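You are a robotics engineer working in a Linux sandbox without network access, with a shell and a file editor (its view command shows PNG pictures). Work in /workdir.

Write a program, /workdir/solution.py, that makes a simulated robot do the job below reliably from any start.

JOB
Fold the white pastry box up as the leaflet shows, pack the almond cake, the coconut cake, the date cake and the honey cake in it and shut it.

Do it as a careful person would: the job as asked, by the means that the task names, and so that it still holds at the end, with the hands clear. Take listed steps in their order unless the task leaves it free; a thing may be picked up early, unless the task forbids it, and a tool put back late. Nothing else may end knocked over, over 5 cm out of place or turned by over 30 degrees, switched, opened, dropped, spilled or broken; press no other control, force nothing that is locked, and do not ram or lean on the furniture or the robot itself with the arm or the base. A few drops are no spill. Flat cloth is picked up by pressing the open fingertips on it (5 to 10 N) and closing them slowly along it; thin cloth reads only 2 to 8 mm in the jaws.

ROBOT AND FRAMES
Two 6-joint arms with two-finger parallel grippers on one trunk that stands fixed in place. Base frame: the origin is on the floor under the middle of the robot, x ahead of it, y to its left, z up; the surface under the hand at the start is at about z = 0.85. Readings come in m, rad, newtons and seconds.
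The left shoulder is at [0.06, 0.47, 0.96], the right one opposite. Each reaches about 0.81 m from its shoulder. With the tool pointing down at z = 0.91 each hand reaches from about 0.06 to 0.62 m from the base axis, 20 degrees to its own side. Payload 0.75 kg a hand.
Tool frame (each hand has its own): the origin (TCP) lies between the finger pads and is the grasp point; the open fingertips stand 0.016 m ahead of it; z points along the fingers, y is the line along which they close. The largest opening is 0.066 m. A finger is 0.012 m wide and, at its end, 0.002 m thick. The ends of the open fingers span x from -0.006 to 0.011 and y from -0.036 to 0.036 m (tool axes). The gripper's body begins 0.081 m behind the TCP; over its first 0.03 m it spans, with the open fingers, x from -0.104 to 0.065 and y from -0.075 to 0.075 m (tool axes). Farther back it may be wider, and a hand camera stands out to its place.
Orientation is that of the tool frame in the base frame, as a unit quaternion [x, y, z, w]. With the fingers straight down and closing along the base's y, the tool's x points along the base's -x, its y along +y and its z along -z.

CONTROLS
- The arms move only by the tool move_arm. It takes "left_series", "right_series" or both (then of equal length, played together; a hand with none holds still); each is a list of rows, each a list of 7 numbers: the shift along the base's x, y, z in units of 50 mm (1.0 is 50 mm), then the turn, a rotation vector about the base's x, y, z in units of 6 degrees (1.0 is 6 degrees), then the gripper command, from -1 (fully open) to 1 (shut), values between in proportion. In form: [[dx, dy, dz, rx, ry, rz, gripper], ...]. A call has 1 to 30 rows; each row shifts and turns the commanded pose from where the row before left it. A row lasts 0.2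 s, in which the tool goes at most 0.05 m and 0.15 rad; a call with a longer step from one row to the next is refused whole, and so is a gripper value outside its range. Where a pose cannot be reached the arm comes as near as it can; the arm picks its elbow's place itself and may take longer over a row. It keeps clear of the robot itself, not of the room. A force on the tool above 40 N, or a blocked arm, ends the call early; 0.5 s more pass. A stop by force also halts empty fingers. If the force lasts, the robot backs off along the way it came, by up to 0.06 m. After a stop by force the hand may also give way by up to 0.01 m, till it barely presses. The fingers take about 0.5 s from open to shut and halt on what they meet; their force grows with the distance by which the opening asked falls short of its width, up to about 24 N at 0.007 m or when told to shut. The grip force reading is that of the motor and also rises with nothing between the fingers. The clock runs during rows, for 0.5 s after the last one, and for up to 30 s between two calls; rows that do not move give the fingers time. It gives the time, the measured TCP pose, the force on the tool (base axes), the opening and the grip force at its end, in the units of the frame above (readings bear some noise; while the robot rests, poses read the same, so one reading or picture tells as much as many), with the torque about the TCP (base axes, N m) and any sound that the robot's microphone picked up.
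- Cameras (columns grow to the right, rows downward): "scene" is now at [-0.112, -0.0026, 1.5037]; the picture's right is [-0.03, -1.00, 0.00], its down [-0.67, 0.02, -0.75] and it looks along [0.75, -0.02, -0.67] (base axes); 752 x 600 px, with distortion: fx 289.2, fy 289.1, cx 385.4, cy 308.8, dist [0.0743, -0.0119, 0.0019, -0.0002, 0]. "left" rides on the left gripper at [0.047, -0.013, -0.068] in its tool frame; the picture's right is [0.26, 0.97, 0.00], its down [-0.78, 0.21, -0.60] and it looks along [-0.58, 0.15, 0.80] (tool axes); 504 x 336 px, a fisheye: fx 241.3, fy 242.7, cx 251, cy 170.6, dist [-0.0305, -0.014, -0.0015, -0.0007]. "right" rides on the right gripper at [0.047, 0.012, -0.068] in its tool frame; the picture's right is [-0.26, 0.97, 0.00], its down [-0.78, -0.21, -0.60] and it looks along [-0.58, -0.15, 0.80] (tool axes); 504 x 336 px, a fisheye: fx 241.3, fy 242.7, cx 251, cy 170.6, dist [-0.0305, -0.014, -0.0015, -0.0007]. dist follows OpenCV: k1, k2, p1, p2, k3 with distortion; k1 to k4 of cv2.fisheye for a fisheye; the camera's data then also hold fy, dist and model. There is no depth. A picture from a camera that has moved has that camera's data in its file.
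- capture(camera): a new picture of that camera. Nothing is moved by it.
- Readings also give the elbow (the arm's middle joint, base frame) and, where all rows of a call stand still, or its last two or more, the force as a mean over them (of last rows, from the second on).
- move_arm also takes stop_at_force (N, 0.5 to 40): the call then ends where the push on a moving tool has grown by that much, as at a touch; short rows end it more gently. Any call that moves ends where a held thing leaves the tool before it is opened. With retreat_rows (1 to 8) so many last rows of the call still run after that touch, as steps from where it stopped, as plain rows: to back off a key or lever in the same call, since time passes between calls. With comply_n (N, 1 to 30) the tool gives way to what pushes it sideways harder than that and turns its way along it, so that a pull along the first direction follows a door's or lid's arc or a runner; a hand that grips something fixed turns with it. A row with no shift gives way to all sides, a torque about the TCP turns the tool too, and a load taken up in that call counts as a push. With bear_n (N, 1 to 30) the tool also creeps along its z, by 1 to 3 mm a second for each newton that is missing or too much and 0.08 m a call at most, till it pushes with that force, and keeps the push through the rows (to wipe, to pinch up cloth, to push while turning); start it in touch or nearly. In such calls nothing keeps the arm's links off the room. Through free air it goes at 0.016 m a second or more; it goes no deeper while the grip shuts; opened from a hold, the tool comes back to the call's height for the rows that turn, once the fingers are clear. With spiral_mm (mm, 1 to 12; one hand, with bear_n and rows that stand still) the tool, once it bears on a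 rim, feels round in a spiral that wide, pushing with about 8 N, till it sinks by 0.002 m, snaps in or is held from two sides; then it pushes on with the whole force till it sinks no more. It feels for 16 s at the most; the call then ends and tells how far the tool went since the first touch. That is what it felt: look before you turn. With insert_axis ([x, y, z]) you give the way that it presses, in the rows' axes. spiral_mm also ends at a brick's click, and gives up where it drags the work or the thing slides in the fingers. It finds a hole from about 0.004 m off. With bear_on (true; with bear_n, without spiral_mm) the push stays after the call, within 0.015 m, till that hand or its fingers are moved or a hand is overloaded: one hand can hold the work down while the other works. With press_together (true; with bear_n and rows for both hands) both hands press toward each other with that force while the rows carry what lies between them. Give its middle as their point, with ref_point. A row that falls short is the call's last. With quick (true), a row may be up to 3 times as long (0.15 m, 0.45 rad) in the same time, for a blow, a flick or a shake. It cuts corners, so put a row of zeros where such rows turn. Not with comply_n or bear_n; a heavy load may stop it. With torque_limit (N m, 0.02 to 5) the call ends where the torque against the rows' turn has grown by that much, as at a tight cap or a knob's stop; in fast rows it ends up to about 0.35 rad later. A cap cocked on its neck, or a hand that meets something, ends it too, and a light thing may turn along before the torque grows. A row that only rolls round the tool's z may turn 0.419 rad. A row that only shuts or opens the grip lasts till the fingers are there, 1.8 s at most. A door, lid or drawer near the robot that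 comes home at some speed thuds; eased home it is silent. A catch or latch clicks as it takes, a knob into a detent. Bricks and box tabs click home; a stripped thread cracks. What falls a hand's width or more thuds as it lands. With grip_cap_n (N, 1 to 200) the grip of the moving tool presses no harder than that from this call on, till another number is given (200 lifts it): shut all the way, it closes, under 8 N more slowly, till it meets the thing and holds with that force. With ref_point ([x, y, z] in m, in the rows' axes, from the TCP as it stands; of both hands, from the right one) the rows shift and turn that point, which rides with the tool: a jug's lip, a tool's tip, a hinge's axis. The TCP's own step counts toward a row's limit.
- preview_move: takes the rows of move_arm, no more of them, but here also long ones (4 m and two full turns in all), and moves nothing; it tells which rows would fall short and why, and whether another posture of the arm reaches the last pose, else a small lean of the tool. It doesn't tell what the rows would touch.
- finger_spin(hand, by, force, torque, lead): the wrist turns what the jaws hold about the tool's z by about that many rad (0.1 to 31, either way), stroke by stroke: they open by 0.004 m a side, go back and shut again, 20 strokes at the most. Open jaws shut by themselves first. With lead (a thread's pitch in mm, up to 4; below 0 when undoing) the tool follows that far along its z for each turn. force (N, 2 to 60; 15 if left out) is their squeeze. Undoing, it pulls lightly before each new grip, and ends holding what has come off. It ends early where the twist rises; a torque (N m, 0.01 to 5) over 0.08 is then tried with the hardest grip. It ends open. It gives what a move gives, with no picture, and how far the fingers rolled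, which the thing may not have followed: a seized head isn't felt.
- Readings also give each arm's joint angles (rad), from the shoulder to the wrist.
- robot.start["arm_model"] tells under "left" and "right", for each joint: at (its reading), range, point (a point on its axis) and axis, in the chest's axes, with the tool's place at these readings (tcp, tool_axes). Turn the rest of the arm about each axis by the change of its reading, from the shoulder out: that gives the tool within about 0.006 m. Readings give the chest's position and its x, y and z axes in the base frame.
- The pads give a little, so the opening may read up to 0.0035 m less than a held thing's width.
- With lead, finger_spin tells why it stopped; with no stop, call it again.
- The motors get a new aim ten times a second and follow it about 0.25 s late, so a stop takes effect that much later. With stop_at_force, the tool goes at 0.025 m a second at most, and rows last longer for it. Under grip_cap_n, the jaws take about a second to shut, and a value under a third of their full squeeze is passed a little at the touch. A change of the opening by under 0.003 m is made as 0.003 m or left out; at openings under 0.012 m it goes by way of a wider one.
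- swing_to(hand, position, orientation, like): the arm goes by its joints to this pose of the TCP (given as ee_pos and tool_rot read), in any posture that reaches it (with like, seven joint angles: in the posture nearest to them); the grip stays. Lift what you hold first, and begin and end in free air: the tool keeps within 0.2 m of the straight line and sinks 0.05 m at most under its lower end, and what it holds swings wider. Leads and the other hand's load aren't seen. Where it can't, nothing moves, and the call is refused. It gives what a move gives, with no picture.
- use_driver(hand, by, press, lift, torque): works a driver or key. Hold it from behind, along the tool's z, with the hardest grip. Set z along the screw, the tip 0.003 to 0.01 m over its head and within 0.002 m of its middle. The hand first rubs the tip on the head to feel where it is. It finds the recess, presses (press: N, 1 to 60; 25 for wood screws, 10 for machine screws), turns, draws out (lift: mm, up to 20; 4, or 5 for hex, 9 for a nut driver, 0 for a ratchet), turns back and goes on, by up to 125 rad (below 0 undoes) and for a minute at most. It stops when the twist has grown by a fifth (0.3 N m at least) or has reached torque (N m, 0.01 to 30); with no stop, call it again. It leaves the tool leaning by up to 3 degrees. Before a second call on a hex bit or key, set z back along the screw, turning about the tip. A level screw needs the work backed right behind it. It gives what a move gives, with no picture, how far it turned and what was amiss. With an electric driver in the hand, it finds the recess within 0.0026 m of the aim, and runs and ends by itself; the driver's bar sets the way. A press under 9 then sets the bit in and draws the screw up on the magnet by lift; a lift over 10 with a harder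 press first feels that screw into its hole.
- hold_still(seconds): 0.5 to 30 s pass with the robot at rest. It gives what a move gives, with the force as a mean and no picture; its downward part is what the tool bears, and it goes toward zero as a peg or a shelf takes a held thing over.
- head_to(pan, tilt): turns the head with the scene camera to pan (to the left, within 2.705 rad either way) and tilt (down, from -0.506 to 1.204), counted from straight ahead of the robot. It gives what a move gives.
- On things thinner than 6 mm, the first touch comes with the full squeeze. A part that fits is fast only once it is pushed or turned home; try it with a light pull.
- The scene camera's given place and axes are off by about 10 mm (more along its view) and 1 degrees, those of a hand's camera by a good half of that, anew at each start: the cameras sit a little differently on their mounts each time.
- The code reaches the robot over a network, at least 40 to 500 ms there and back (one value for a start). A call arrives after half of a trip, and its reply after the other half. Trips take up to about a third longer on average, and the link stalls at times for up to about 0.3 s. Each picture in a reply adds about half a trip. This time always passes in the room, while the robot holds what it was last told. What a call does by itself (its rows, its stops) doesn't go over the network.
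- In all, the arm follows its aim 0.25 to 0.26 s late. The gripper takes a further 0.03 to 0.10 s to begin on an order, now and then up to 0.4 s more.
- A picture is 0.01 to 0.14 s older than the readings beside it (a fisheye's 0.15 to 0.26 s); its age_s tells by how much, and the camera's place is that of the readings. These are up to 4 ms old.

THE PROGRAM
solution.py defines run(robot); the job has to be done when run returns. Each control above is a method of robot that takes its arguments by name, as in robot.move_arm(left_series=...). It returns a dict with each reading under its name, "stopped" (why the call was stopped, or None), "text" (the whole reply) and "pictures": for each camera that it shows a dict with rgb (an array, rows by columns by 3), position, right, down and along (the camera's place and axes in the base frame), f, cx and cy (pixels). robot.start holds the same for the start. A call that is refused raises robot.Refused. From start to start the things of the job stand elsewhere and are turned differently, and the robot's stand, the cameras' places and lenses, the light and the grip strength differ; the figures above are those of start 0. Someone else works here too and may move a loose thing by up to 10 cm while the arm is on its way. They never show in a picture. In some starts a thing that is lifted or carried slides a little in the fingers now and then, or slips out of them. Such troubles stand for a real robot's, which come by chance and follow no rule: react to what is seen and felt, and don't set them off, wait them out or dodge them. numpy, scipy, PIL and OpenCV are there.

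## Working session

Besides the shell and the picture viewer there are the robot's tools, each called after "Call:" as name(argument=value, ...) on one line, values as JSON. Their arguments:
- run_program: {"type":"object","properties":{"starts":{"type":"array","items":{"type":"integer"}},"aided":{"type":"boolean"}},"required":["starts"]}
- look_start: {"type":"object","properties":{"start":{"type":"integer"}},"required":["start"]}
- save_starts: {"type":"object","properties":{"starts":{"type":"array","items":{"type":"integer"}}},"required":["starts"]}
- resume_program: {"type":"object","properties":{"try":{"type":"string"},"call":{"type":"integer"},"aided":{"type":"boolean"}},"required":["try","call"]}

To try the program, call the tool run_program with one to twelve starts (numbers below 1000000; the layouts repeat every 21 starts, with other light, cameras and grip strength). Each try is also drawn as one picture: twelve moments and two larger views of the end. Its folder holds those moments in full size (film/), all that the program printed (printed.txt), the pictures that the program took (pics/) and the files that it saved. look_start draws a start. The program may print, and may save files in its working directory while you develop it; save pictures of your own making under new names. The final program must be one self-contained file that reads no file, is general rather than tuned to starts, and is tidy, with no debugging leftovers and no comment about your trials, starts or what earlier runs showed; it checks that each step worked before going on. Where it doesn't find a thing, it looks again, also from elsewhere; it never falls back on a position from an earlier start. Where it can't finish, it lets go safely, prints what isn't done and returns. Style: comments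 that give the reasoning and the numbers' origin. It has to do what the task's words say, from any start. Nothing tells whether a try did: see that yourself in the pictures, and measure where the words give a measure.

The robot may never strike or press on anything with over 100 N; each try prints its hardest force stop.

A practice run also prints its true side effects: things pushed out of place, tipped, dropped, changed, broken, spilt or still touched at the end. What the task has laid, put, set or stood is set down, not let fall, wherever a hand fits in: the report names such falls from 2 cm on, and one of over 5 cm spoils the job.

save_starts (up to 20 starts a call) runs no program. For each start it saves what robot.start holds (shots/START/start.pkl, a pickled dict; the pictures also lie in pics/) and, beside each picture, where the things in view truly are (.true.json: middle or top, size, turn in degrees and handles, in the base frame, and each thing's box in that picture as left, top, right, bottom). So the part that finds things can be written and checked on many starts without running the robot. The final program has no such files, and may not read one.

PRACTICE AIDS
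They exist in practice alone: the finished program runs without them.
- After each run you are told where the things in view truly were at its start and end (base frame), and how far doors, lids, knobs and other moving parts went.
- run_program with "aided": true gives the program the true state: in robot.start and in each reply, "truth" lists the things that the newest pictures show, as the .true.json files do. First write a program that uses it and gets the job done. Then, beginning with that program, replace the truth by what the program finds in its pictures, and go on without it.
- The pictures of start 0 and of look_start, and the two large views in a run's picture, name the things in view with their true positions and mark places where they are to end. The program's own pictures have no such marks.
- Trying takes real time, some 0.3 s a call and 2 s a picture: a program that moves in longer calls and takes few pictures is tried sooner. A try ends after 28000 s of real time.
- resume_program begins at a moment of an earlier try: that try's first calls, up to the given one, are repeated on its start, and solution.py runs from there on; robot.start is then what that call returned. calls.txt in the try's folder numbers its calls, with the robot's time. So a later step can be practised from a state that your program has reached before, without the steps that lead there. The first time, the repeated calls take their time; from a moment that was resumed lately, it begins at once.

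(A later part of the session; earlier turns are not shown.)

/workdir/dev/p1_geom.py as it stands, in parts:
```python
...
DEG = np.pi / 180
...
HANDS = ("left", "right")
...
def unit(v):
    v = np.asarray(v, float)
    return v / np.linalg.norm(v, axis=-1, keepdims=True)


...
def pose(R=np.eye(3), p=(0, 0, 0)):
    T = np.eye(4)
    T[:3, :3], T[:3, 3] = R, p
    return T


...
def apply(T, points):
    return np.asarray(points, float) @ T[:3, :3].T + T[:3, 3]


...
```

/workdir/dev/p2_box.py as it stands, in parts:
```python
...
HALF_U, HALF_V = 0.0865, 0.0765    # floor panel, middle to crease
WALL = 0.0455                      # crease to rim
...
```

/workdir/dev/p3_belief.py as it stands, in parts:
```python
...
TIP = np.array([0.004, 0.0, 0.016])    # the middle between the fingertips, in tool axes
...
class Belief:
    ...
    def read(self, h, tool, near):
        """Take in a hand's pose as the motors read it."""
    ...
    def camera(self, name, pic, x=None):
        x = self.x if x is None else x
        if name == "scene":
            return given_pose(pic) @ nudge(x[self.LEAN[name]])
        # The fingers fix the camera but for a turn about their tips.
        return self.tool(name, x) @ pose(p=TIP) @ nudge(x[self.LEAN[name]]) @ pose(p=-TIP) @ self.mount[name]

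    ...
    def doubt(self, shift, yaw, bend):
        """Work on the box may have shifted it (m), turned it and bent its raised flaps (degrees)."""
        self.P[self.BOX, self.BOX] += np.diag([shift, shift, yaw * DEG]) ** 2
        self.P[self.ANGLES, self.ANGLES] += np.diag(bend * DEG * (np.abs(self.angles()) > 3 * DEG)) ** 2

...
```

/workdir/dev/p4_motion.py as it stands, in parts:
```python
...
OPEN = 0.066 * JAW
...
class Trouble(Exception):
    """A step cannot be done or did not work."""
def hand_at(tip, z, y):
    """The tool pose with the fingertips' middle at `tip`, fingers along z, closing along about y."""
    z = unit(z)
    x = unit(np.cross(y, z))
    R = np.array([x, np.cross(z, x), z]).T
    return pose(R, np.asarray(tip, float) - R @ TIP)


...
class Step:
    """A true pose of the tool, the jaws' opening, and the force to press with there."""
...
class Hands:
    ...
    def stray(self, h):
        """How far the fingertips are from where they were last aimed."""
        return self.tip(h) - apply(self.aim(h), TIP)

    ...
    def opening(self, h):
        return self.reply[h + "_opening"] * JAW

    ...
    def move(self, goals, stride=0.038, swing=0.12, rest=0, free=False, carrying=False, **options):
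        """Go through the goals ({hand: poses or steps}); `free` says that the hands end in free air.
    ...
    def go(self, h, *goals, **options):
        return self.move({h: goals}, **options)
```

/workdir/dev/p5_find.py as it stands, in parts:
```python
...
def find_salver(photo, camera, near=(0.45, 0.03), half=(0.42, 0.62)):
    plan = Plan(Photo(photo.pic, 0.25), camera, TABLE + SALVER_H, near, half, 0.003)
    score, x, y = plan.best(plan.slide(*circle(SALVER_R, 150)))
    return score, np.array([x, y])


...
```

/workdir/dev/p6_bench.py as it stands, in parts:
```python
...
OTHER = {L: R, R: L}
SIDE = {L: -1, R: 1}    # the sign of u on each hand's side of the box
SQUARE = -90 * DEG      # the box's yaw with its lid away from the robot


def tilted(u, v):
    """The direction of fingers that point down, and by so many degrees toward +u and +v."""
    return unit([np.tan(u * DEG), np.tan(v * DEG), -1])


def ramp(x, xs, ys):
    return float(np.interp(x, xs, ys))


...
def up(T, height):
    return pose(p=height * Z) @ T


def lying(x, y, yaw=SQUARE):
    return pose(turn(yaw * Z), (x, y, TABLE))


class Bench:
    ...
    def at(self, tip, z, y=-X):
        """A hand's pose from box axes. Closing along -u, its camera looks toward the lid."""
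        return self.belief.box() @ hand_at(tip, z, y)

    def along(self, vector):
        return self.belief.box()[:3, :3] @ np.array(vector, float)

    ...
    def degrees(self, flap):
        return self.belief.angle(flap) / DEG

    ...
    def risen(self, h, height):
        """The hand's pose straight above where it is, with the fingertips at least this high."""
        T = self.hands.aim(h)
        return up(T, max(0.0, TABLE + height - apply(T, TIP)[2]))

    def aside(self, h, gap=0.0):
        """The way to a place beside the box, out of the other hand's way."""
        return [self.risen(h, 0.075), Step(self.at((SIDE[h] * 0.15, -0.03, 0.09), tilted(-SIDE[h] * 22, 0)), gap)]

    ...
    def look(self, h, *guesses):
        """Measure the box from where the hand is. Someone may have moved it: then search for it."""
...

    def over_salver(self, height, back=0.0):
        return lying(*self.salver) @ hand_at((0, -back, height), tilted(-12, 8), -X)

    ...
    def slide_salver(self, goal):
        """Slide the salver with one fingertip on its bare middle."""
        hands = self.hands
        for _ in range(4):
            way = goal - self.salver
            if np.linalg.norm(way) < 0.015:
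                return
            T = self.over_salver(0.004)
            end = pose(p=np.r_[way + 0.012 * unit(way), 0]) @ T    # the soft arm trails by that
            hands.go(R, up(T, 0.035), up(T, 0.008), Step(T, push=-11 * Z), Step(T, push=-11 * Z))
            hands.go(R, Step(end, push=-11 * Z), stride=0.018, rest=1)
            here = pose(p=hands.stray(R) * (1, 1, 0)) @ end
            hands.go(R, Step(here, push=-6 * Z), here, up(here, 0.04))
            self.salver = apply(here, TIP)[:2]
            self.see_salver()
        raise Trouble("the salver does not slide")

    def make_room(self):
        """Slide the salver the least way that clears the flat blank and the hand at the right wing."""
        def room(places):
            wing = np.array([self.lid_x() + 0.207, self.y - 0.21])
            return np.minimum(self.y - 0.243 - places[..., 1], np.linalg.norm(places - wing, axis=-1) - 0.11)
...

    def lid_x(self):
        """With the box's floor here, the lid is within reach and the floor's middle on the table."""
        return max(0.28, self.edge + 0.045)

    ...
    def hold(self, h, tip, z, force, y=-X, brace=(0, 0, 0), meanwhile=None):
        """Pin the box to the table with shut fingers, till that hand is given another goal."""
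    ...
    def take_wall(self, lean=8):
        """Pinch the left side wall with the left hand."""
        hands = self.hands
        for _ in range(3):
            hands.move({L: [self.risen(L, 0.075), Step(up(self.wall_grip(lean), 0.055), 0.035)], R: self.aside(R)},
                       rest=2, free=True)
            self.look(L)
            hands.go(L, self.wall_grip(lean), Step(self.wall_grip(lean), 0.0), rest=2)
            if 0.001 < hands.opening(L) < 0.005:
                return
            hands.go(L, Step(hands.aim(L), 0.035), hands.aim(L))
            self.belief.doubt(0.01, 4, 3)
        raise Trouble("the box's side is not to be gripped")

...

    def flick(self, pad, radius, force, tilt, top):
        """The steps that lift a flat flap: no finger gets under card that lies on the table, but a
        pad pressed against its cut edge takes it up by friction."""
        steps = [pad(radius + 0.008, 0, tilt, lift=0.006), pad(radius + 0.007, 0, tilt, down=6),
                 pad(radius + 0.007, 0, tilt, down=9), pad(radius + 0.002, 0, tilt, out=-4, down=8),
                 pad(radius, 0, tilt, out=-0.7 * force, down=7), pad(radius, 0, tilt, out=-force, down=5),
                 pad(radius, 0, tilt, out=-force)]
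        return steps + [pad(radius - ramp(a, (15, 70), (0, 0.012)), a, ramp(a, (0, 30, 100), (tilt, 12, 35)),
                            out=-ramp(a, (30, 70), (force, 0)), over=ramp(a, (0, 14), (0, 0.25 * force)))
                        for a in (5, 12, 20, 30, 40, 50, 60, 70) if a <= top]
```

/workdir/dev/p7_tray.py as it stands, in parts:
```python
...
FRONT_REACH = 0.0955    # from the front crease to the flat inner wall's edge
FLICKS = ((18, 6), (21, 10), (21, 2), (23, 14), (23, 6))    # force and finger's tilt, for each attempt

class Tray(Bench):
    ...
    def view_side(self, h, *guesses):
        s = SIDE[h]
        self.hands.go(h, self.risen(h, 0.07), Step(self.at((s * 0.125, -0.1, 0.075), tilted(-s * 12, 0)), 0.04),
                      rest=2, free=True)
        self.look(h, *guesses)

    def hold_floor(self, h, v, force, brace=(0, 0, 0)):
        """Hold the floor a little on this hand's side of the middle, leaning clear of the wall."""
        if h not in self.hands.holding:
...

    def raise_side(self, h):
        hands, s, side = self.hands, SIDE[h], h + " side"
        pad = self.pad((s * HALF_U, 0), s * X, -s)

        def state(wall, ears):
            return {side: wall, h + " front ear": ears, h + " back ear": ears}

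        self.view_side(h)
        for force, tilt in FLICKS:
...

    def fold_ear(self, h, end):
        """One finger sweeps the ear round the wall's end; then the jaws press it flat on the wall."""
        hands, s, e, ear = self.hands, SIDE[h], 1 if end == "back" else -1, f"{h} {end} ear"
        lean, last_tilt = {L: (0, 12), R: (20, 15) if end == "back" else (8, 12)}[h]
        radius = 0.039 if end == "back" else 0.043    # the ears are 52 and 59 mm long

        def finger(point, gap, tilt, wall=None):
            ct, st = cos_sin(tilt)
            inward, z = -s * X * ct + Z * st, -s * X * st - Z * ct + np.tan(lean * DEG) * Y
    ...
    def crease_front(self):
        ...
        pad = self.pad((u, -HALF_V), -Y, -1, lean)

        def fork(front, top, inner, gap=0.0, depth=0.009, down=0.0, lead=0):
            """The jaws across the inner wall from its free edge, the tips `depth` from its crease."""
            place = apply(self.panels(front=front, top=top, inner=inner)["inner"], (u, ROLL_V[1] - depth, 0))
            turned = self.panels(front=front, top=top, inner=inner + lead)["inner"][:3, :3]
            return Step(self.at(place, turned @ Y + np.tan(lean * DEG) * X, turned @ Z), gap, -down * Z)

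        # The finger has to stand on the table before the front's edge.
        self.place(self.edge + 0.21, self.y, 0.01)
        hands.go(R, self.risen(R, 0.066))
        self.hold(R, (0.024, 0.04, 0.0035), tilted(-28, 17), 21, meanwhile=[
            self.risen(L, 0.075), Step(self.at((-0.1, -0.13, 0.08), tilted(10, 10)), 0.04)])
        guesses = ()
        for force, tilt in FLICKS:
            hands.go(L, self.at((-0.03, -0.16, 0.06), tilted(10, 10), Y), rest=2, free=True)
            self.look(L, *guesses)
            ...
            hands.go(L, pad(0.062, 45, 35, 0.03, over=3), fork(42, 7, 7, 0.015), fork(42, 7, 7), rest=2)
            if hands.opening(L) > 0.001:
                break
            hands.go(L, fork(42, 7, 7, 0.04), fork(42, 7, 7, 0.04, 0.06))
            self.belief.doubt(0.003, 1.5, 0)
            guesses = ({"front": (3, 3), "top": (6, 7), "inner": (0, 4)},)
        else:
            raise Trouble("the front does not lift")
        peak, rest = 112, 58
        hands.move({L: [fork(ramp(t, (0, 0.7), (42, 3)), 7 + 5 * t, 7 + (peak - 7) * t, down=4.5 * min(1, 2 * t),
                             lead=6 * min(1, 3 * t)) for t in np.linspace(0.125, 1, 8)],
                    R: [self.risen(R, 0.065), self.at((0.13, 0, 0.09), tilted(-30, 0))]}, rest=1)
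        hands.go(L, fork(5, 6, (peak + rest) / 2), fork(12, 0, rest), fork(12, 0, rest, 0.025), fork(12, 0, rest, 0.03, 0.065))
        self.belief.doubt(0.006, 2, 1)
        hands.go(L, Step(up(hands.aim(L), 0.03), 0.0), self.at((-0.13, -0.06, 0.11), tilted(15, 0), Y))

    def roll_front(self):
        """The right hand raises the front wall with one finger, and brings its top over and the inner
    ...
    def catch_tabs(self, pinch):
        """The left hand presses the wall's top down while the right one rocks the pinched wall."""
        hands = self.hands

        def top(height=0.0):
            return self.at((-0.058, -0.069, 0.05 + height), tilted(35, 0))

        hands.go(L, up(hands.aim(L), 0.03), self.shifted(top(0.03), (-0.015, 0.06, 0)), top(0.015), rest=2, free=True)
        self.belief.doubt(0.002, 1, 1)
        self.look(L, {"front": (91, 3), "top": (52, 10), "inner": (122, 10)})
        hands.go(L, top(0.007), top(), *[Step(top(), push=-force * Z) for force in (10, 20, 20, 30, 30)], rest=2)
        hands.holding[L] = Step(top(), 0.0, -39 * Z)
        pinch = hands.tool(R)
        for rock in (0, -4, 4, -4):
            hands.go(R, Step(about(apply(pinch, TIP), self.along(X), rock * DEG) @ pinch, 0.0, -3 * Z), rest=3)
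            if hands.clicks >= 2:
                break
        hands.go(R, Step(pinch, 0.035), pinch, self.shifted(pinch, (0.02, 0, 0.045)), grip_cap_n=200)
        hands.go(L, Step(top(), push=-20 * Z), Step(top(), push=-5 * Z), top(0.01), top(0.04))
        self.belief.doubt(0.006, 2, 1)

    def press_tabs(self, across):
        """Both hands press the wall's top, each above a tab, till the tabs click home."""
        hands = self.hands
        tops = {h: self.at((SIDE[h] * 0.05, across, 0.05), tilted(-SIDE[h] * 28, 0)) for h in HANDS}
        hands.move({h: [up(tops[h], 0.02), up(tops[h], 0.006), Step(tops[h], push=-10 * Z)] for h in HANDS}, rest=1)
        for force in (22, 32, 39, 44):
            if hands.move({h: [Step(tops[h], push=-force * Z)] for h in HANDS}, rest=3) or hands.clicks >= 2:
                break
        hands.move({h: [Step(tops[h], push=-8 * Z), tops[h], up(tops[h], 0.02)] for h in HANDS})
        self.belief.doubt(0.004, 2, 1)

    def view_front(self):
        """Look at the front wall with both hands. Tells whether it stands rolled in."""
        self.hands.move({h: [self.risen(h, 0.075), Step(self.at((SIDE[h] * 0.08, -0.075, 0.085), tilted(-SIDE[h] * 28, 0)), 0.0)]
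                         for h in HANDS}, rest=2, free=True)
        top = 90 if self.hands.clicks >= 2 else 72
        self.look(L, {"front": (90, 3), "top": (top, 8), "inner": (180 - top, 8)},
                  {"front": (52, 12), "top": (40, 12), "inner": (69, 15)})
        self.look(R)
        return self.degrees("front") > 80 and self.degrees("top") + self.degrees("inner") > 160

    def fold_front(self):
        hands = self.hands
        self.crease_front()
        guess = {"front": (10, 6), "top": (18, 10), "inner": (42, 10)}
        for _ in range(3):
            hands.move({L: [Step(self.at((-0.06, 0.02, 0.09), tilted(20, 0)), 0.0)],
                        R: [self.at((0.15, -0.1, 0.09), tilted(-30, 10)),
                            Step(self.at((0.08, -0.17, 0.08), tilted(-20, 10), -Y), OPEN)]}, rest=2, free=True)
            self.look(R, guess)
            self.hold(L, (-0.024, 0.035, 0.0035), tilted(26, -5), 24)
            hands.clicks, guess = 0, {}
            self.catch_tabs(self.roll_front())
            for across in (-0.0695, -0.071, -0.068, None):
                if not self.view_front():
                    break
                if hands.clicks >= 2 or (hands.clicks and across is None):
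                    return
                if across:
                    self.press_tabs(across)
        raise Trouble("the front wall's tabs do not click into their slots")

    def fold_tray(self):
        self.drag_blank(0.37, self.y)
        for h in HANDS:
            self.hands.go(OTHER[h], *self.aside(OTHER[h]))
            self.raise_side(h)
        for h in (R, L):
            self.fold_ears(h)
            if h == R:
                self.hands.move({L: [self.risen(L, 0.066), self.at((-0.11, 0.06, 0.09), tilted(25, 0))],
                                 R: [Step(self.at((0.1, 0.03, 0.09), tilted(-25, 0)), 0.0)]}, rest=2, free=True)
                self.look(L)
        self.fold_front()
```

View /workdir/v/a.png

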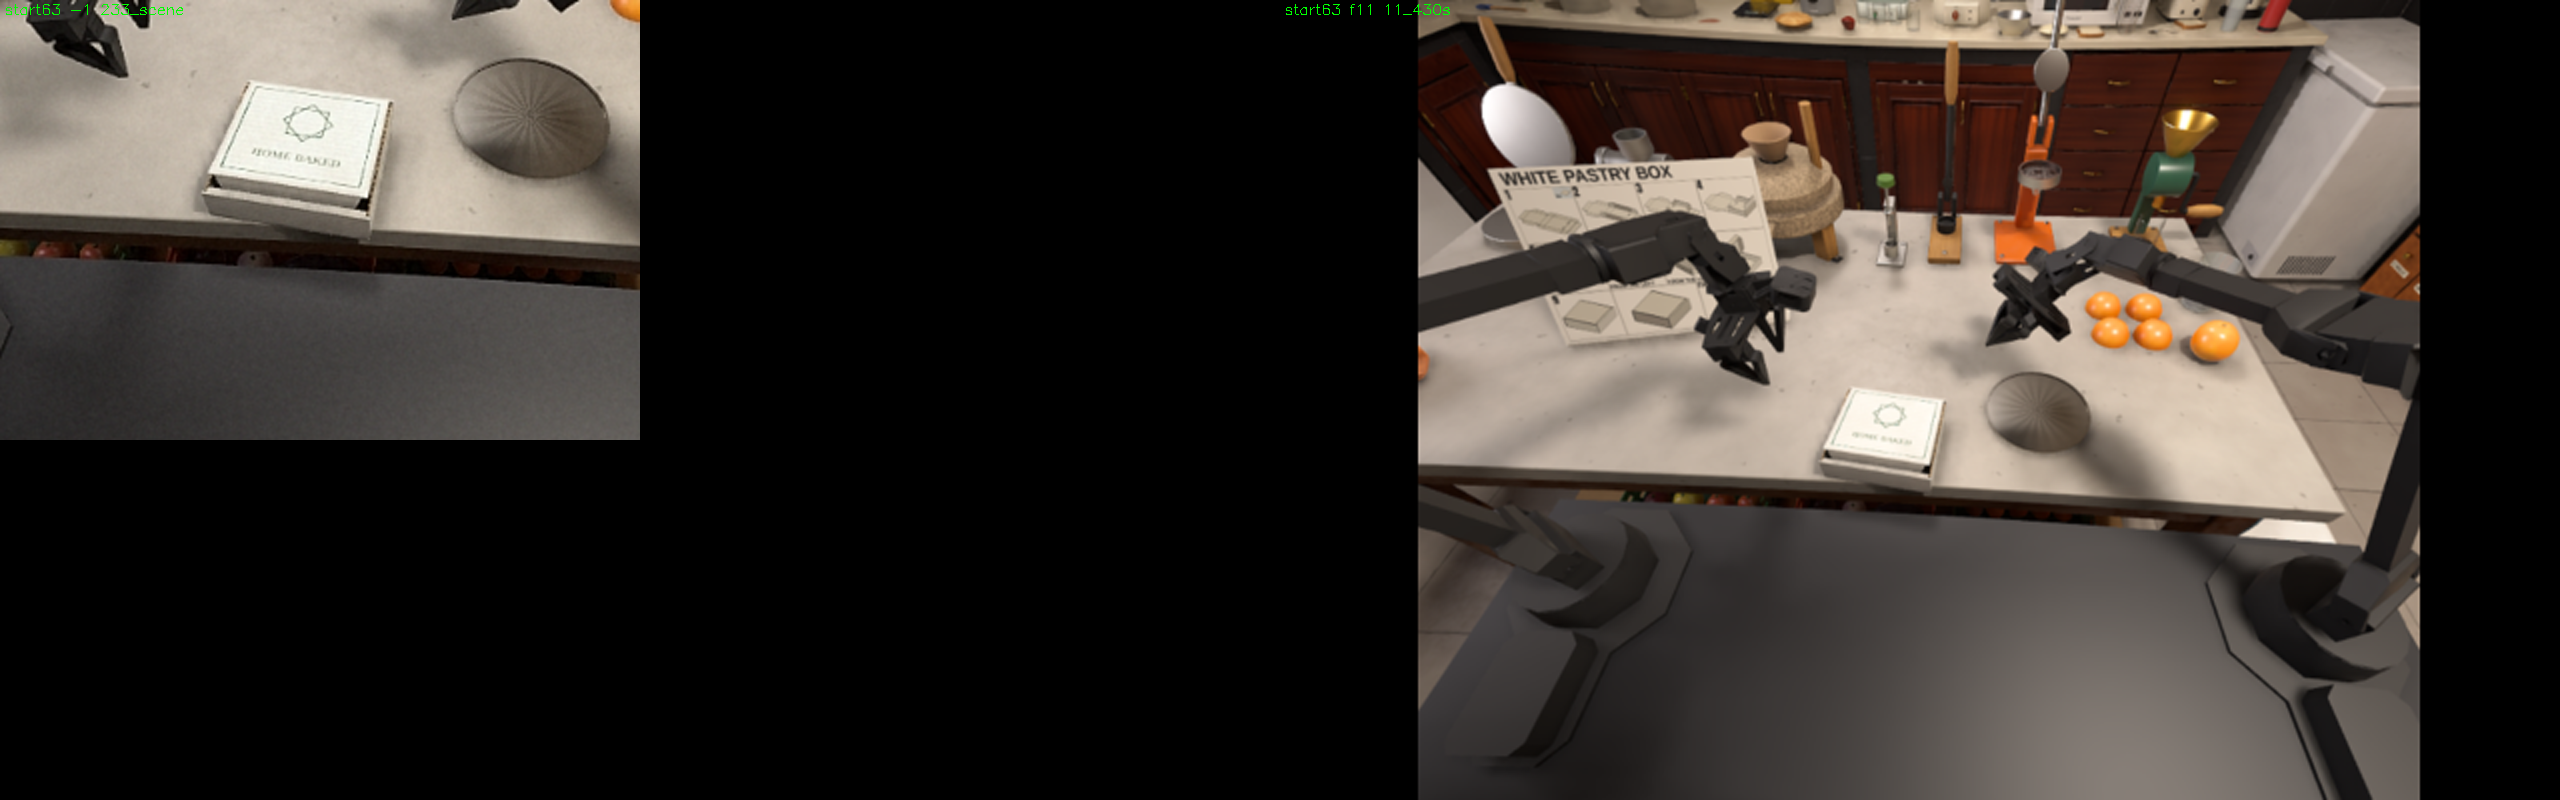

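```bash
cd /workdir && grep -n -A9 "def hold" dev/old/*.py | cut -c1-260 | head -40; grep -n "side=" dev/old/*.py | cut -c1-220; grep -E "under|75|132|over|rest|let go|propped|swung|pinched|raised|hooked|forked|bent|opened" runs/042_start63/out.txt | sed 's/ fw=89//; s/ iw=89//; s/ lbe=91//; s/ rbe=91//; s/ ls=91//; s/ rs=92//; s/ wt=90//' | cut -c1-150; sed -n '1,60p' dev/p2_box.py
```

```text
dev/old/fake.py:52:    def hold_still(s,seconds): s.n+=1; s.r['time']+=seconds; return s.r
dev/old/fake.py-53-    def preview_move(s,**k): s.n+=1; return s.r
dev/old/fake.py-54-    def head_to(s,**k): s.n+=1; return s.r
dev/old/fake.py-55-if __name__=='__main__':
dev/old/fake.py-56-    os.chdir('/tmp'); sys.path.insert(0,'/workdir'); 
dev/old/fake.py-57-    f=Fake(int(sys.argv[1]) if len(sys.argv)>1 else 0); runpy.run_path('/workdir/solution.py')['run'](f); print('end: call',f.n,'time',round(f.r['time']))
--
dev/old/x3.py:34:    def hold(u=0.0, v=0.0):
dev/old/x3.py-35-        T = at(u, v, 0.005, tilted(-48, 15), Y)
dev/old/x3.py-36-        H.go("right", Step(pose(p=0.02 * Z) @ T, 0.0)); say(H, "over", "right")
dev/old/x3.py-37-        H.go("right", T, Step(T, push=(0, 0, -8)), stride=0.01); say(H, "hold", "right")
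dev/old/x3.py-38-    if variant in (0, 1):
dev/old/x3.py-39-        T = at(-0.108, 0, 0.0014, tilted(2.8, 0), -X)
dev/old/x3.py-40-        H.go(L, pose(p=0.008 * Z) @ T); say(H, "over", L); see(H, L)
dev/old/x3.py-41-        T = at(-0.108, 0, 0.0014, tilted(2.8, 0), -X)
dev/old/x3.py-42-        H.go(L, T, Step(T, push=(0, 0, -7)), stride=0.004, rest=2); say(H, "down", L)
dev/old/x3.py-43-        H.go(L, Step(T, 0.049, (0, 0, -7)), rest=3); say(H, "pinch", L); H.photo(L)
--
dev/old/x4.py:16:    def hold(u=0.0, v=0.0):
dev/old/x4.py-17-        T = at(u, v, 0.0045, tilted(-41, 15), -X)
dev/old/x4.py-18-        H.go("right", Step(pose(p=0.015 * Z) @ T, 0.0))
dev/old/x4.py-19-        H.go("right", T, Step(T, push=(0, 0, -12)), stride=0.01); say(H, "hold", "right")
dev/old/x4.py-20-    if variant in (0, 1):
dev/old/x4.py-21-        H.go("right", at(0.15, -0.02, 0.08, tilted(-40, 15), -X))
dev/old/x4.py-22-        H.go(L, pad(-0.138, 0.008, 3.2, OPEN)); say(H, "over", L)
dev/old/x4.py-23-        H.go(L, pad(-0.138, 0, 3.2, OPEN), Step(pad(-0.136, 0, 3.2, OPEN), push=(0, 0, -2)), Step(pad(-0.131, 0, 3.2, OPEN), push=(0, 0, -2)), stride=0.003); say(H, "in", L)
dev/old/x4.py-24-        def pinch(a, d, gap, N=14):
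dev/old/x4.py-25-            e = np.array(edge(a)) - (0, 0.0012); inner = np.array([-HALF_U + d, CARD]); c = inner - e
--
dev/old/x5.py:14:    def hold(h, p, z, N=15):
dev/old/x5.py-15-        T = at(p, z, -X)
dev/old/x5.py-16-        H.go(h, Step(pose(p=0.015 * Z) @ T, 0.0), T, Step(T, push=(0, 0, -N)), stride=0.015); say(H, "hold", h)
dev/old/x5.py-17-    def lift(h, name, c, o, r, tilt, force, sign, gap=0.04):
dev/old/x5.py-18-        c = np.array(c, float); z = -o * np.sin(tilt * DEG) - Z * np.cos(tilt * DEG); low = o * np.cos(tilt * DEG) - Z * np.sin(tilt * DEG)
dev/old/x5.py-19-        dw = 0.0024 * np.sin(tilt * DEG)
dev/old/x5.py-20-        def pad(rad, a, w=dw): return at(c + rad * (o * np.cos(a * DEG) + Z * np.sin(a * DEG)) + w * Z - low * gap / 2, z, sign * low)
dev/old/x5.py-21-        H.go(h, Step(pad(r + 0.008, 0, 0.03), gap), pad(r + 0.008, 0, 0.012)); say(H, "over", h)
dev/old/x5.py-22-        for attempt in range(3):
dev/old/x5.py-23-            H.go(h, pad(r + 0.007, 0), Step(pad(r + 0.007, 0), push=(0, 0, -5)), Step(pad(r, 0), push=F(-force * o - 5 * Z)), stride=0.004, rest=2); say(H, "in", h)
--
dev/old/fake.py:2:usage: [START=k] [FROM=runs/dir:call] [SET='left side=73,...'] [BOX=x,y,yaw] fake.py [layout]"""
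dev/old/x10.py:13:    H.go(L, Step(pinch, 0.035), Step(pinch, 0.035), up(pinch, 0.06), rest=2, free=False); s.expect(front=90, top=90, inner=90, left_side=90, right_side=90); see(H, L, loud=True); H.photo("scene")
dev/old/x11.py:7:    s.hold(R, (0.025, 0.0, 0.004), tilted(-30, 5), 26, side=(-5, 0, 0))
dev/old/x11.py:9:        s.fold(L, "left side", (-HALF_U, 0), -X, WALL, 130, 18 + 3 * k, 1); s.expect(left_side=73)
dev/old/x12.py:7:    s.hold(R, (0.02, 0.0, 0.004), tilted(-30, 12), 26, side=(-5, 0, 0))
dev/old/x12.py:9:        s.fold(L, "left side", (-HALF_U, 0), -X, WALL, 132, 18 + 3 * k, 1, over=over); s.expect(left_side=88, left_front_ear=-36, left_back_ear=-36)
dev/old/x12.py:13:    s.hold(L, (-0.026, 0.0, 0.0035), tilted(22, 0), 26, side=(5, 0, 0))
dev/old/x12.py:15:        s.fold(R, "right side", (HALF_U, 0), X, WALL, 132, 18 + 3 * k, -1, over=over); s.expect(right_side=88, right_front_ear=-36, right_back_ear=-36)
dev/old/x12.py:36:    H.go(L, Step(pinch, 0.035), Step(pinch, 0.035), up(pinch, 0.06), rest=2, free=False); s.expect(front=90, top=90, inner=90, left_side=90, right_side=90); see(H, L, loud=True); H.photo("scene")
dev/old/x7.py:11:    s.hold(R, (0.02, 0.0, 0.004), tilted(-25, 5), 26, side=(-5, 0, 0))
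dev/old/x7.py:20:    s.hold(L, (-0.01, 0.0, 0.0035), tilted(15, 0), 26, side=(5, 0, 0))
dev/old/x9.py:8:    s.hold(R, (0.02, 0.0, 0.004), tilted(-30, 5), 26, side=(-5, 0, 0))
dev/old/x9.py:10:        s.fold(L, "left side", (-HALF_U, 0), -X, WALL, 136, N + 3 * k, 1, split=variant == 0); s.expect(left_side=73)
dev/old/x9.py:14:    s.hold(L, (-0.02, 0.0, 0.0035), tilted(18, 0), 26, side=(5, 0, 0))
dev/old/x9.py:16:        s.fold(R, "right side", (HALF_U, 0), X, WALL, 136, N - 2 + 3 * k, -1); s.expect(right_side=73)
dev/old/x9.py:31:    H.go(L, Step(pinch, 0.035), up(pinch, 0.06), rest=2, free=False); s.expect(front=90, top=90, inner=90, left_side=90, right_side=90); see(H, L, loud=True); H.photo("scene")
dev/old/x9.py:40:    s.hold(R, (0.02, 0.0, 0.004), tilted(-30, 5), 26, side=(-5, 0, 0))
dev/old/x9.py:71:    s.hold(L, (-0.02, 0.19, 0.0035), tilted(18, 0), 26, side=(5, 0, 0))
dev/old/x9.py:77:    s.hold(R, (0.02, 0.185, 0.004), tilted(-27, 20), 26, side=(-5, 0, 0))
dev/old/xh.py:51:    def hold(s, h, p, z, N=15, y=-X, side=(0, 0, 0), other=None):
dev/old/xl.py:25:    s.hold(L if h == R else R, *holder, 23, side=-3 * o)
[95 t=222] swung tip -86.1,63.9,127.6 off 0.4,-1.9,-1.3 F -4,-7,-3 op 2.3 gf 12.6 box 334,111,-90 tilt 57 bw=6 lid=51 wt=91 
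[97 t=226] propped box 284,110,-90 lid=15 wt=91 
[100 t=232] under tip -81.1,202.6,31.3 off 2.1,-4.4,2.1 F -1,-7,0 op 63.9 gf 0.0 box 283,109,-90 lid=16 wt=91 
[102 t=237] 75 tip -68.7,203.0,33.6 off 3.1,-4.0,-3.2 F -6,-5,-1 op 44.0 gf 2.3 box 281,104,-90 tilt 10 bw=-2 llw=67 lid=12 rlw=2 
[103 t=239] 132 tip -59.6,208.3,28.9 off -5.6,1.3,-2.9 F -4,-2,4 op 28.3 gf 1.7 box 281,104,-90 tilt 10 bw=-2 llw=107 lid=12 rlw=2 
[104 t=241] over tip -51.6,210.3,15.3 off -6.9,3.3,-4.5 F -5,1,9 op 27.3 gf 0.0 box 281,104,-90 tilt 10 bw=-2 llw=157 lid=12 rlw=2 
[105 t=242] over 17 tip -50.4,210.0,12.0 off -6.7,3.0,-4.5 F -4,-2,12 op 26.6 gf 0.0 box 281,104,-90 tilt 10 bw=-2 llw=172 lid=12 rlw=2 
[106 t=244] rest box 281,104,-90 tilt 10 bw=-2 llw=92 lid=12 rlw=2 
[107 t=246] let go box 281,101,-88 bw=-2 llw=92 lid=15 
[111 t=253] under tip 79.3,203.3,33.2 off -3.9,-3.7,3.2 F 4,-6,1 op 64.2 gf 0.1 box 276,105,-87 bw=-2 llw=92 lid=16 
[113 t=258] 75 tip 68.9,204.1,36.4 off -2.9,-2.9,-1.3 F 13,-10,-3 op 44.3 gf 2.0 box 276,106,-87 tilt 11 bw=-2 llw=92 lid=13 rlw=66 
[114 t=260] 132 tip 56.2,207.2,30.3 off 2.1,0.2,-2.4 F -0,5,2 op 28.9 gf 1.8 box 276,106,-87 tilt 11 bw=-2 llw=92 lid=13 rlw=110 
[115 t=261] over tip 45.0,209.3,19.8 off 0.3,2.3,-0.9 F 8,-4,6 op 27.6 gf 0.1 box 276,106,-87 tilt 11 bw=-2 llw=92 lid=13 rlw=150 
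[116 t=263] over 17 tip 45.2,207.3,11.6 off 1.6,0.3,-5.8 F 0,2,9 op 26.9 gf 0.0 box 276,106,-87 tilt 11 bw=-2 llw=92 lid=13 rlw=172 
[117 t=265] rest box 276,106,-87 tilt 11 bw=-2 llw=92 lid=13 rlw=93 
[118 t=267] let go box 275,110,-88 bw=-2 llw=92 lid=15 rlw=93 
[123 t=279] see left  match 0.64 est 275.1,109.9,-88.2  box 275,110,-88 bw=-2 llw=92 lid=15 
[124 t=282] hold 20 tip 1.4,-15.3,1.0 off 1.4,-0.3,-3.0 F -2,2,10 op 0.0 gf 20.8 box 275,110,-88 llw=92 lid=16 
[125 t=286] pinched tip -81.7,197.2,44.2 off -0.0,0.8,-0.6 F 2,3,3 op 2.3 gf 11.7 box 274,109,-88 llw=89 lid=15 
[126 t=289] raised tip -85.1,32.0,118.0 off -3.4,5.1,-0.9 F 5,5,-2 op 2.3 gf 12.4 box 271,111,-86 bw=80 llw=88 lid=26 
[130 t=294] let go tip -85.9,81.5,170.0 off 2.4,-1.4,-1.1 F 1,-0,-3 op 35.0 gf 0.0 box 271,110,-86 bw=33 llw=89 lid=22 rlw=92 
[131 t=302] hooked tip -51.2,8.6,187.6 off -1.2,1.1,0.1 F 3,1,1 op 20.2 gf 0.1 box 271,110,-86 bw=76 llw=89 lid=40 rlw=92 
[132 t=304] forked tip -49.9,24.0,189.6 off 0.1,0.1,0.4 F 4,3,3 op 2.6 gf 10.7 box 271,110,-86 bw=73 llw=89 lid=42 lf=-3 rlw=92 
[133 t=308] bent tip -44.5,225.6,98.1 off 5.5,-5.0,1.2 F 3,-1,2 op 2.6 gf 11.6 box 271,110,-86 bw=16 llw=89 lid=17 lf=123 rlw=92 
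[135 t=312] opened tip -51.1,188.2,154.7 off -1.1,-0.1,-0.1 F -4,-4,-2 op 50.1 gf 0.0 box 270,110,-86 bw=26 llw=89 lid=22 lf=66 rlw=92 
[137 t=314] let go tip -51.8,192.9,218.8 off -1.3,1.5,-6.0 F -2,-3,-3 op 50.1 gf 0.1 box 269,106,-85 bw=27 llw=89 lid=21 lf=66 rlw=92 


# ---------------------------------------------------------------- the box
# Box frame: origin on the table under the middle of the floor panel, u to the right,
# v toward the lid, w up. All sizes were measured on the flat blank.

CARD = 0.0028                      # thickness; the creases lie in the middle of it
HALF_U, HALF_V = 0.0865, 0.0765    # floor panel, middle to crease
WALL = 0.0455                      # crease to rim
EAR_V = 0.0731                     # the ears' creases
LID_U, LID_V, TUCK_V = 0.0826, 0.1222, 0.265
ROLL_V = (-0.1214, -0.1283)        # the two creases of the front wall's top


def mirrored(half):
    return half + [(-u, v) for u, v in half[::-1]]


def build_panels():
    """name: (parent, a point on the crease, the axis that folds it up, convex outline)."""
    rim = HALF_U + WALL
    panels = {
        "floor": (None, (0, 0), X, mirrored([(HALF_U, -HALF_V), (HALF_U, HALF_V)])),
        "front": ("floor", (0, -HALF_V), -X, mirrored([(HALF_U, ROLL_V[0]), (HALF_U, -HALF_V)])),
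        "top": ("front", (0, ROLL_V[0]), -X, mirrored([(0.0835, ROLL_V[1]), (0.0835, ROLL_V[0])])),
        "inner": ("top", (0, ROLL_V[1]), -X, mirrored([(0.0815, -0.172), (0.0835, ROLL_V[1])])),
        "back": ("floor", (0, HALF_V), X, mirrored([(HALF_U, HALF_V), (HALF_U, LID_V)])),
        "lid": ("back", (0, LID_V), X, mirrored([(LID_U, LID_V), (LID_U, TUCK_V)])),
        "tuck": ("lid", (0, TUCK_V), X, mirrored([(0.0765, TUCK_V), (0.0655, 0.302)])),
    }
    halves = {
        "side": ("floor", (HALF_U, 0), -Y,
                 [(HALF_U, -EAR_V), (rim, -EAR_V), (rim, EAR_V), (HALF_U, EAR_V)]),
        "front ear": ("side", (0.11, -EAR_V), -X,
                      [(0.0895, -0.1324), (0.12, -0.1324), (0.1304, -0.112), (0.1304, -EAR_V),
                       (0.0895, -EAR_V)]),
        "back ear": ("side", (0.11, EAR_V), X,
                     [(0.0895, EAR_V), (0.1304, EAR_V), (0.1304, 0.105), (0.12, 0.1256),
                      (0.0895, 0.1256)]),
        "wing": ("lid", (LID_U, 0.19), -Y,
                 [(LID_U, 0.128), (0.093, 0.132), (0.103, 0.141), (0.112, 0.154), (0.12, 0.17),
                  (0.12, 0.244), (LID_U, 0.2575)]),
    }
    for which, s in (("left", -1), ("right", 1)):
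        for name, (parent, (u, v), axis, outline) in halves.items():
            parent = f"{which} side" if parent == "side" else parent
            panels[f"{which} {name}"] = (parent, (s * u, v), axis * (1, s, 1),
                                         [(s * a, b) for a, b in outline[::s]])
    return panels


PANELS = build_panels()
NAMES = list(PANELS)
FLAPS = NAMES[1:]
OUTLINES = [np.array(PANELS[name][3]) for name in NAMES]
CUT, CREASE = 0, 1


def panel_poses(angles):
    """For each panel, the map from its place in the flat blank (w = 0 mid-card) to the box frame."""
```

```bash
cd /workdir && python3 - <<'E'
p='dev/p6_bench.py'; s=open(p).read()
a=s.index("    def over_salver"); b=s.index("    def lid_x")
s=s[:a]+'''    def view_table(self, place, height=0.15):
        """The right hand's picture of a place from above, between its open fingers, and its camera."""
        T = lying(*place) @ hand_at((0.2 * height, -0.35 * height, height), tilted(-12, 0), -X)
        self.hands.go(R, self.risen(R, 0.07), Step(T, OPEN), rest=2, free=True)
        photo = self.hands.photo(R)
        return photo, self.belief.camera(R, photo.pic)

    def see_salver(self):
        """Measure the salver with the right hand's camera, or else search with the head's."""
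        hands = self.hands
        for height in (0.15, 0.19, 0.17, 0.21):
            score, place = find_salver(*self.view_table(self.salver, height), self.salver, (0.22, 0.22))
            if score < SALVER_SEEN:
                hands.go(R, lying(0.3, -0.35) @ hand_at((0, 0, 0.2), -Z, -X))
                photo = hands.photo("scene")
                score, place = find_salver(photo, self.belief.camera("scene", photo.pic))
                self.salver = place if score > SALVER_SEEN else self.salver
                continue
            near, self.salver = np.linalg.norm(place - self.salver) < 0.04, place
            if near:
                return place
        raise Trouble("the salver is not to be seen")

    def slide_salver(self, goal):
        """Slide the salver with one fingertip on its bare middle."""
        hands = self.hands
        for _ in range(4):
            way = goal - self.salver
            if np.linalg.norm(way) < 0.015:
                return
            T = lying(*self.salver) @ hand_at((0, 0, 0.004), tilted(-12, 8), -X)
            end = pose(p=np.r_[way + 0.012 * unit(way), 0]) @ T    # the soft arm trails by that
            hands.go(R, Step(up(T, 0.07), 0.0), up(T, 0.035), up(T, 0.008), Step(T, push=-11 * Z), Step(T, push=-11 * Z))
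            hands.go(R, Step(end, push=-11 * Z), stride=0.018, rest=1)
            here = pose(p=hands.stray(R) * (1, 1, 0)) @ end
            hands.go(R, Step(here, push=-6 * Z), here, up(here, 0.04))
            self.salver = apply(here, TIP)[:2]
            self.see_salver()
        raise Trouble("the salver does not slide")

    def make_room(self):
        """Slide the salver the least way that clears the flat blank and the hand at the right wing.
        It stays on the near part of the table, which is bare."""
        def room(places):
            wing = np.array([self.lid_x() + 0.207, self.y - 0.21])
            return np.minimum(self.y - 0.243 - places[..., 1], np.linalg.norm(places - wing, axis=-1) - 0.11)

        if room(self.salver) < 0:
            places = np.mgrid[self.edge + 0.12:max(0.42, self.edge + 0.15):0.005, -0.35:0:0.005].reshape(2, -1).T
            places = places[room(places) > 0.018]
            self.slide_salver(places[np.linalg.norm(places - self.salver, axis=1).argmin()])

'''+s[b:]
s=s[:s.index("    def flick")].rstrip()+"\n"
s=s.replace("SQUARE = -90 * DEG      # the box's yaw with its lid away from the robot\n","SQUARE = -90 * DEG      # the box's yaw with its lid away from the robot\nSALVER_SEEN = 0.35      # a whole rim scores 0.5 to 0.9, other things 0.2\n")
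open(p,'w').write(s)

p='dev/p7_tray.py'; s=open(p).read()
s=s.replace('''FLICKS = ((18, 6), (21, 10), (21, 2), (23, 14), (23, 6))    # force and finger's tilt, for each attempt''','''FLICKS = ((19, 8), (21, 12), (21, 4), (23, 14), (23, 8), (25, 10), (25, 5), (25, 16))    # N and degrees''')
a=s.index("    def raise_side"); b=s.index("    def fold_ear(self")
s=s[:a]+'''    def flick(self, h, pad, force, tilt, angles):
        """Lift a flat side: no finger gets under card that lies on the table, but a pad pressed
        against its cut edge takes it up by friction."""
        hands, outward = self.hands, self.along(SIDE[h] * X)
        hands.go(h, pad(WALL + 0.008, 0, tilt, lift=0.03), pad(WALL + 0.008, 0, tilt, lift=0.006),
                 pad(WALL + 0.007, 0, tilt, down=6), pad(WALL + 0.007, 0, tilt, down=9),
                 pad(WALL + 0.002, 0, tilt, out=-4, down=8), pad(WALL, 0, tilt, out=-0.8 * force, down=6), rest=1)
        # Far out, the arm is so stiff that 3 mm cost half of the force: go by where the edge is felt.
        self.belief.x[self.belief.BOX] += np.clip(hands.stray(h) @ outward, -0.006, 0.003) * outward
        hands.go(h, pad(WALL, 0, tilt, out=-force, down=5), pad(WALL, 0, tilt, out=-force),
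                 *[pad(WALL - ramp(a, (15, 70), (0, 0.012)), a, ramp(a, (0, 30, 100), (tilt, 14, 35)),
                       out=-ramp(a, (30, 70), (force, 0)), over=ramp(a, (0, 14), (0, 0.25 * force))) for a in angles],
                 stride=0.05, swing=0.15)

    def raise_side(self, h):
        hands, s, side = self.hands, SIDE[h], h + " side"
        pad = self.pad((s * HALF_U, 0), s * X, -s)

        def state(wall, ears):
            return {side: wall, h + " front ear": ears, h + " back ear": ears}

        self.view_side(h)
        for force, tilt in FLICKS:
            self.hold_floor(OTHER[h], 0.0, 25, brace=5 * s * X)
            angle = self.degrees(side)
            if angle < 25:
                if angle < 6:    # a first lift leaves the rim in the air, so that the second cannot slip
                    self.flick(h, pad, force, tilt, (7, 18, 32))
                    hands.go(h, pad(WALL + 0.012, 27, 12))
                self.flick(h, pad, force, 10, (7, 18, 30, 40, 50, 60, 70))
            else:
                hands.go(h, pad(0.075, 45, 30), pad(0.07, angle - 22, 30), pad(0.034, angle - 22, 30),
                         *[pad(0.034, a, 30, over=4) for a in np.arange(angle, 75, 12)])
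            # The creases give way slowly at the last, so the force comes on by degrees.
            hands.go(h, *[pad(0.0335, a, ramp(a, (70, 100), (25, 35)), 0.028, over=4.5) for a in (84, 100, 116, 132)],
                     *[pad(0.035, a, 35, 0.028, over=ramp(a, (143, 165, 173), (7, 13, 20)))
                       for a in (143, 150, 155, 159, 162, 165, 167, 169, 171, 173)], rest=11, stride=0.05, swing=0.15)
            hands.go(h, pad(0.035, 150, 35), pad(0.035, 125, 35), pad(0.04, 100, 35), pad(0.07, 80, 35))
            self.belief.doubt(0.003, 1.5, 1)
            # The ears lag behind as the wall goes down, and stay bent outward.
            self.view_side(h, state((88, 5), (-38, 10)), state((4, 5), (0, 3)), state((68, 10), (-12, 15)),
                           state((30, 14), (0, 6)))
            if self.degrees(side) > 82:
                return
        raise Trouble(f"the {side} does not stand")

'''+s[b:]
a=s.index("        # The finger has to stand on the table"); b=s.index("        peak, rest = 112, 58")
s=s[:a]+'''        # With the front out over the table's edge, a finger gets under it.
        guess = {}
        for overhang in (0.022, 0.032, 0.014, 0.042):
            self.place(self.edge + HALF_V + FRONT_REACH - overhang, self.y, 0.007)
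            hands.go(R, self.risen(R, 0.066))
            self.hold(R, (0.024, 0.04, 0.0035), tilted(-28, 17), 18, meanwhile=[
                self.risen(L, 0.075), Step(self.at((-0.1, -0.13, 0.08), tilted(10, 10)), 0.04)])
            hands.go(L, self.at((-0.03, -0.16, 0.06), tilted(10, 10), Y), rest=2, free=True)
            self.look(L, guess)
            hands.go(L, pad(FRONT_REACH + 0.011, 0, 34, 0.035, 0.02), pad(FRONT_REACH + 0.009, 0, 34, 0.035, -0.006),
                     pad(FRONT_REACH - 0.002, 0, 34, 0.035, -0.007), pad(FRONT_REACH - 0.007, 0, 36, 0.035, -0.006),
                     *[pad(FRONT_REACH - ramp(a, (0, 25), (0.011, 0.022)), a, 38, 0.03, over=2.5) for a in (2, 8, 16, 28, 40)])
            hands.go(L, pad(0.062, 45, 35, 0.03, over=3), fork(42, 7, 7, 0.015), fork(42, 7, 7), rest=2)
            if hands.opening(L) > 0.001:
                break
            hands.move({L: [fork(42, 7, 7, 0.04), fork(42, 7, 7, 0.04, 0.06), self.at((-0.1, -0.13, 0.1), tilted(10, 10))],
                        R: self.aside(R)})
            self.belief.doubt(0.003, 1.5, 0)
            guess = {"front": (3, 3), "top": (2, 3), "inner": (0, 3)}
        else:
            raise Trouble("the front does not lift")
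'''+s[b:]
s=s.replace('''        for rock in (0, -4, 4, -4):
''','''        for rock in (0, -4, *(4, -4) * 6):    # the tabs walk toward their slots by a millimetre each time
''')
a=s.index("    def view_front"); b=s.index("    def fold_front")
s=s[:a]+'''    def view_front(self):
        """Look at the front wall with both hands. Tells whether it stands: let go with its tabs
        out of their slots, it springs back to about 52 degrees."""
        self.hands.move({h: [self.risen(h, 0.075), Step(self.at((SIDE[h] * 0.08, -0.075, 0.085), tilted(-SIDE[h] * 28, 0)), 0.0)]
                         for h in HANDS}, rest=2, free=True)
        standing = {"front": (90, 2), "top": (86, 1), "inner": (93, 1)}
        sprung = {"front": (52, 12), "top": (40, 8), "inner": (69, 10)}
        self.look(L, standing, sprung)
        self.look(R)
        return self.degrees("front") > 80

'''+s[b:]
a=s.index("        for _ in range(3):\n            hands.move({L: [Step(self.at((-0.06"); b=s.index("    def fold_tray")
s=s[:a]+'''        for _ in range(4):
            hands.move({L: [Step(self.at((-0.06, 0.02, 0.09), tilted(20, 0)), 0.0)],
                        R: [self.at((0.15, -0.1, 0.09), tilted(-30, 10)),
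                            Step(self.at((0.08, -0.17, 0.08), tilted(-20, 10), -Y), OPEN)]}, rest=2, free=True)
            self.look(R, guess)
            self.hold(L, (-0.024, 0.035, 0.0035), tilted(26, -5), 24)
            hands.clicks, guess = 0, {}
            self.catch_tabs(self.roll_front())
            for presses, across in enumerate((-0.0695, -0.071, -0.068, None)):
                if not self.view_front():
                    break
                if presses and hands.clicks >= (2 if across else 1):    # two clicks may sound as one
                    return
                if across:
                    self.press_tabs(across)
        raise Trouble("the front wall's tabs do not click into their slots")

'''+s[b:]
s=s.replace('''        """Both hands press the wall's top, each above a tab, till the tabs click home."""''','''        """Both hands press the wall's top, each above a tab, to seat the tabs in their slots."""''')
s=s.replace('''        for force in (22, 32, 39, 44):
''','''        for force in (24, 32, 39):
''')
open(p,'w').write(s)
E
grep -n "press_tabs" runs/044_start{23,37,24}/out.txt | cut -c1-210 | head -12
```

```text
runs/044_start37/out.txt:159:[150 295s] press_tabs:1372 L -51,-71,47 off -1,-1,-3 F -1,1,8 op 0.0 R 52,-74,45 off 2,-5,-5 F -1,2,9 op 0.0 | fr=90  
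runs/044_start37/out.txt:160:[151 296s] press_tabs:1374 L -51,-71,46 off -1,-1,-4 F 1,2,14 op 0.0 R 52,-75,45 off 2,-5,-5 F -3,2,13 op 0.0 | to=87  
runs/044_start37/out.txt:161:[152 297s] press_tabs:1374 L -51,-72,46 off -1,-2,-4 F 2,2,18 op 0.0 R 52,-76,45 off 2,-6,-5 F 0,-1,17 op 0.0 | box=444,100,-96/t1 ba=-1 in=90 to=90  
runs/044_start37/out.txt:162:[153 299s] press_tabs:1374 L -51,-73,46 off -1,-3,-4 F 1,4,25 op 0.0 R 52,-77,44 off 2,-7,-6 F -2,1,22 op 0.0 | box=444,100,-96/t2 in=88 rs=90 to=93  
runs/044_start37/out.txt:163:[154 300s] press_tabs:1374 L -51,-73,46 off -1,-4,-4 F 1,3,29 op 0.0 R 52,-78,44 off 2,-8,-6 F -7,4,28 op 0.0 | box=444,100,-96/t3 in=86 to=95  
runs/044_start37/out.txt:164:[155 302s] press_tabs:1376 L -50,-70,70 off 0,-1,0 F -1,0,-4 op 0.0 R 48,-73,68 off -2,-3,-2 F 0,1,-2 op 0.0 | box=445,101,-96 ba=0 fr=89 to=94  
runs/044_start37/out.txt:168:[159 305s] press_tabs:1372 L -52,-73,46 off -2,-2,-4 F -1,2,9 op 0.0 R 52,-75,45 off 2,-4,-5 F 0,2,6 op 0.0 | fr=90  
runs/044_start37/out.txt:169:[160 307s] press_tabs:1374 L -52,-74,46 off -2,-3,-4 F 0,0,13 op 0.0 R 53,-76,45 off 3,-5,-5 F -2,1,12 op 0.0 | box=445,101,-96/t1 ba=-1 fr=89  
runs/044_start37/out.txt:170:[161 308s] press_tabs:1374 L -52,-74,46 off -2,-3,-4 F 0,0,20 op 0.0 R 53,-77,44 off 3,-6,-6 F 0,0,17 op 0.0 |   
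runs/044_start37/out.txt:171:[162 309s] press_tabs:1374 L -51,-75,46 off -1,-4,-4 F 1,1,24 op 0.0 R 53,-78,44 off 3,-7,-6 F 0,-1,21 op 0.0 | box=445,101,-96/t3 to=95  
runs/044_start37/out.txt:172:[163 311s] press_tabs:1374 L -51,-75,45 off -1,-4,-5 F 1,3,29 op 0.0 R 53,-78,44 off 3,-7,-6 F -7,4,29 op 0.0 | fr=90  
runs/044_start37/out.txt:173:[164 312s] press_tabs:1376 L -49,-72,70 off 1,-1,0 F -1,1,-3 op 0.0 R 48,-73,69 off -2,-2,-1 F 0,0,-3 op 0.0 | box=445,101,-96 ba=0 fr=89 to=94  
```

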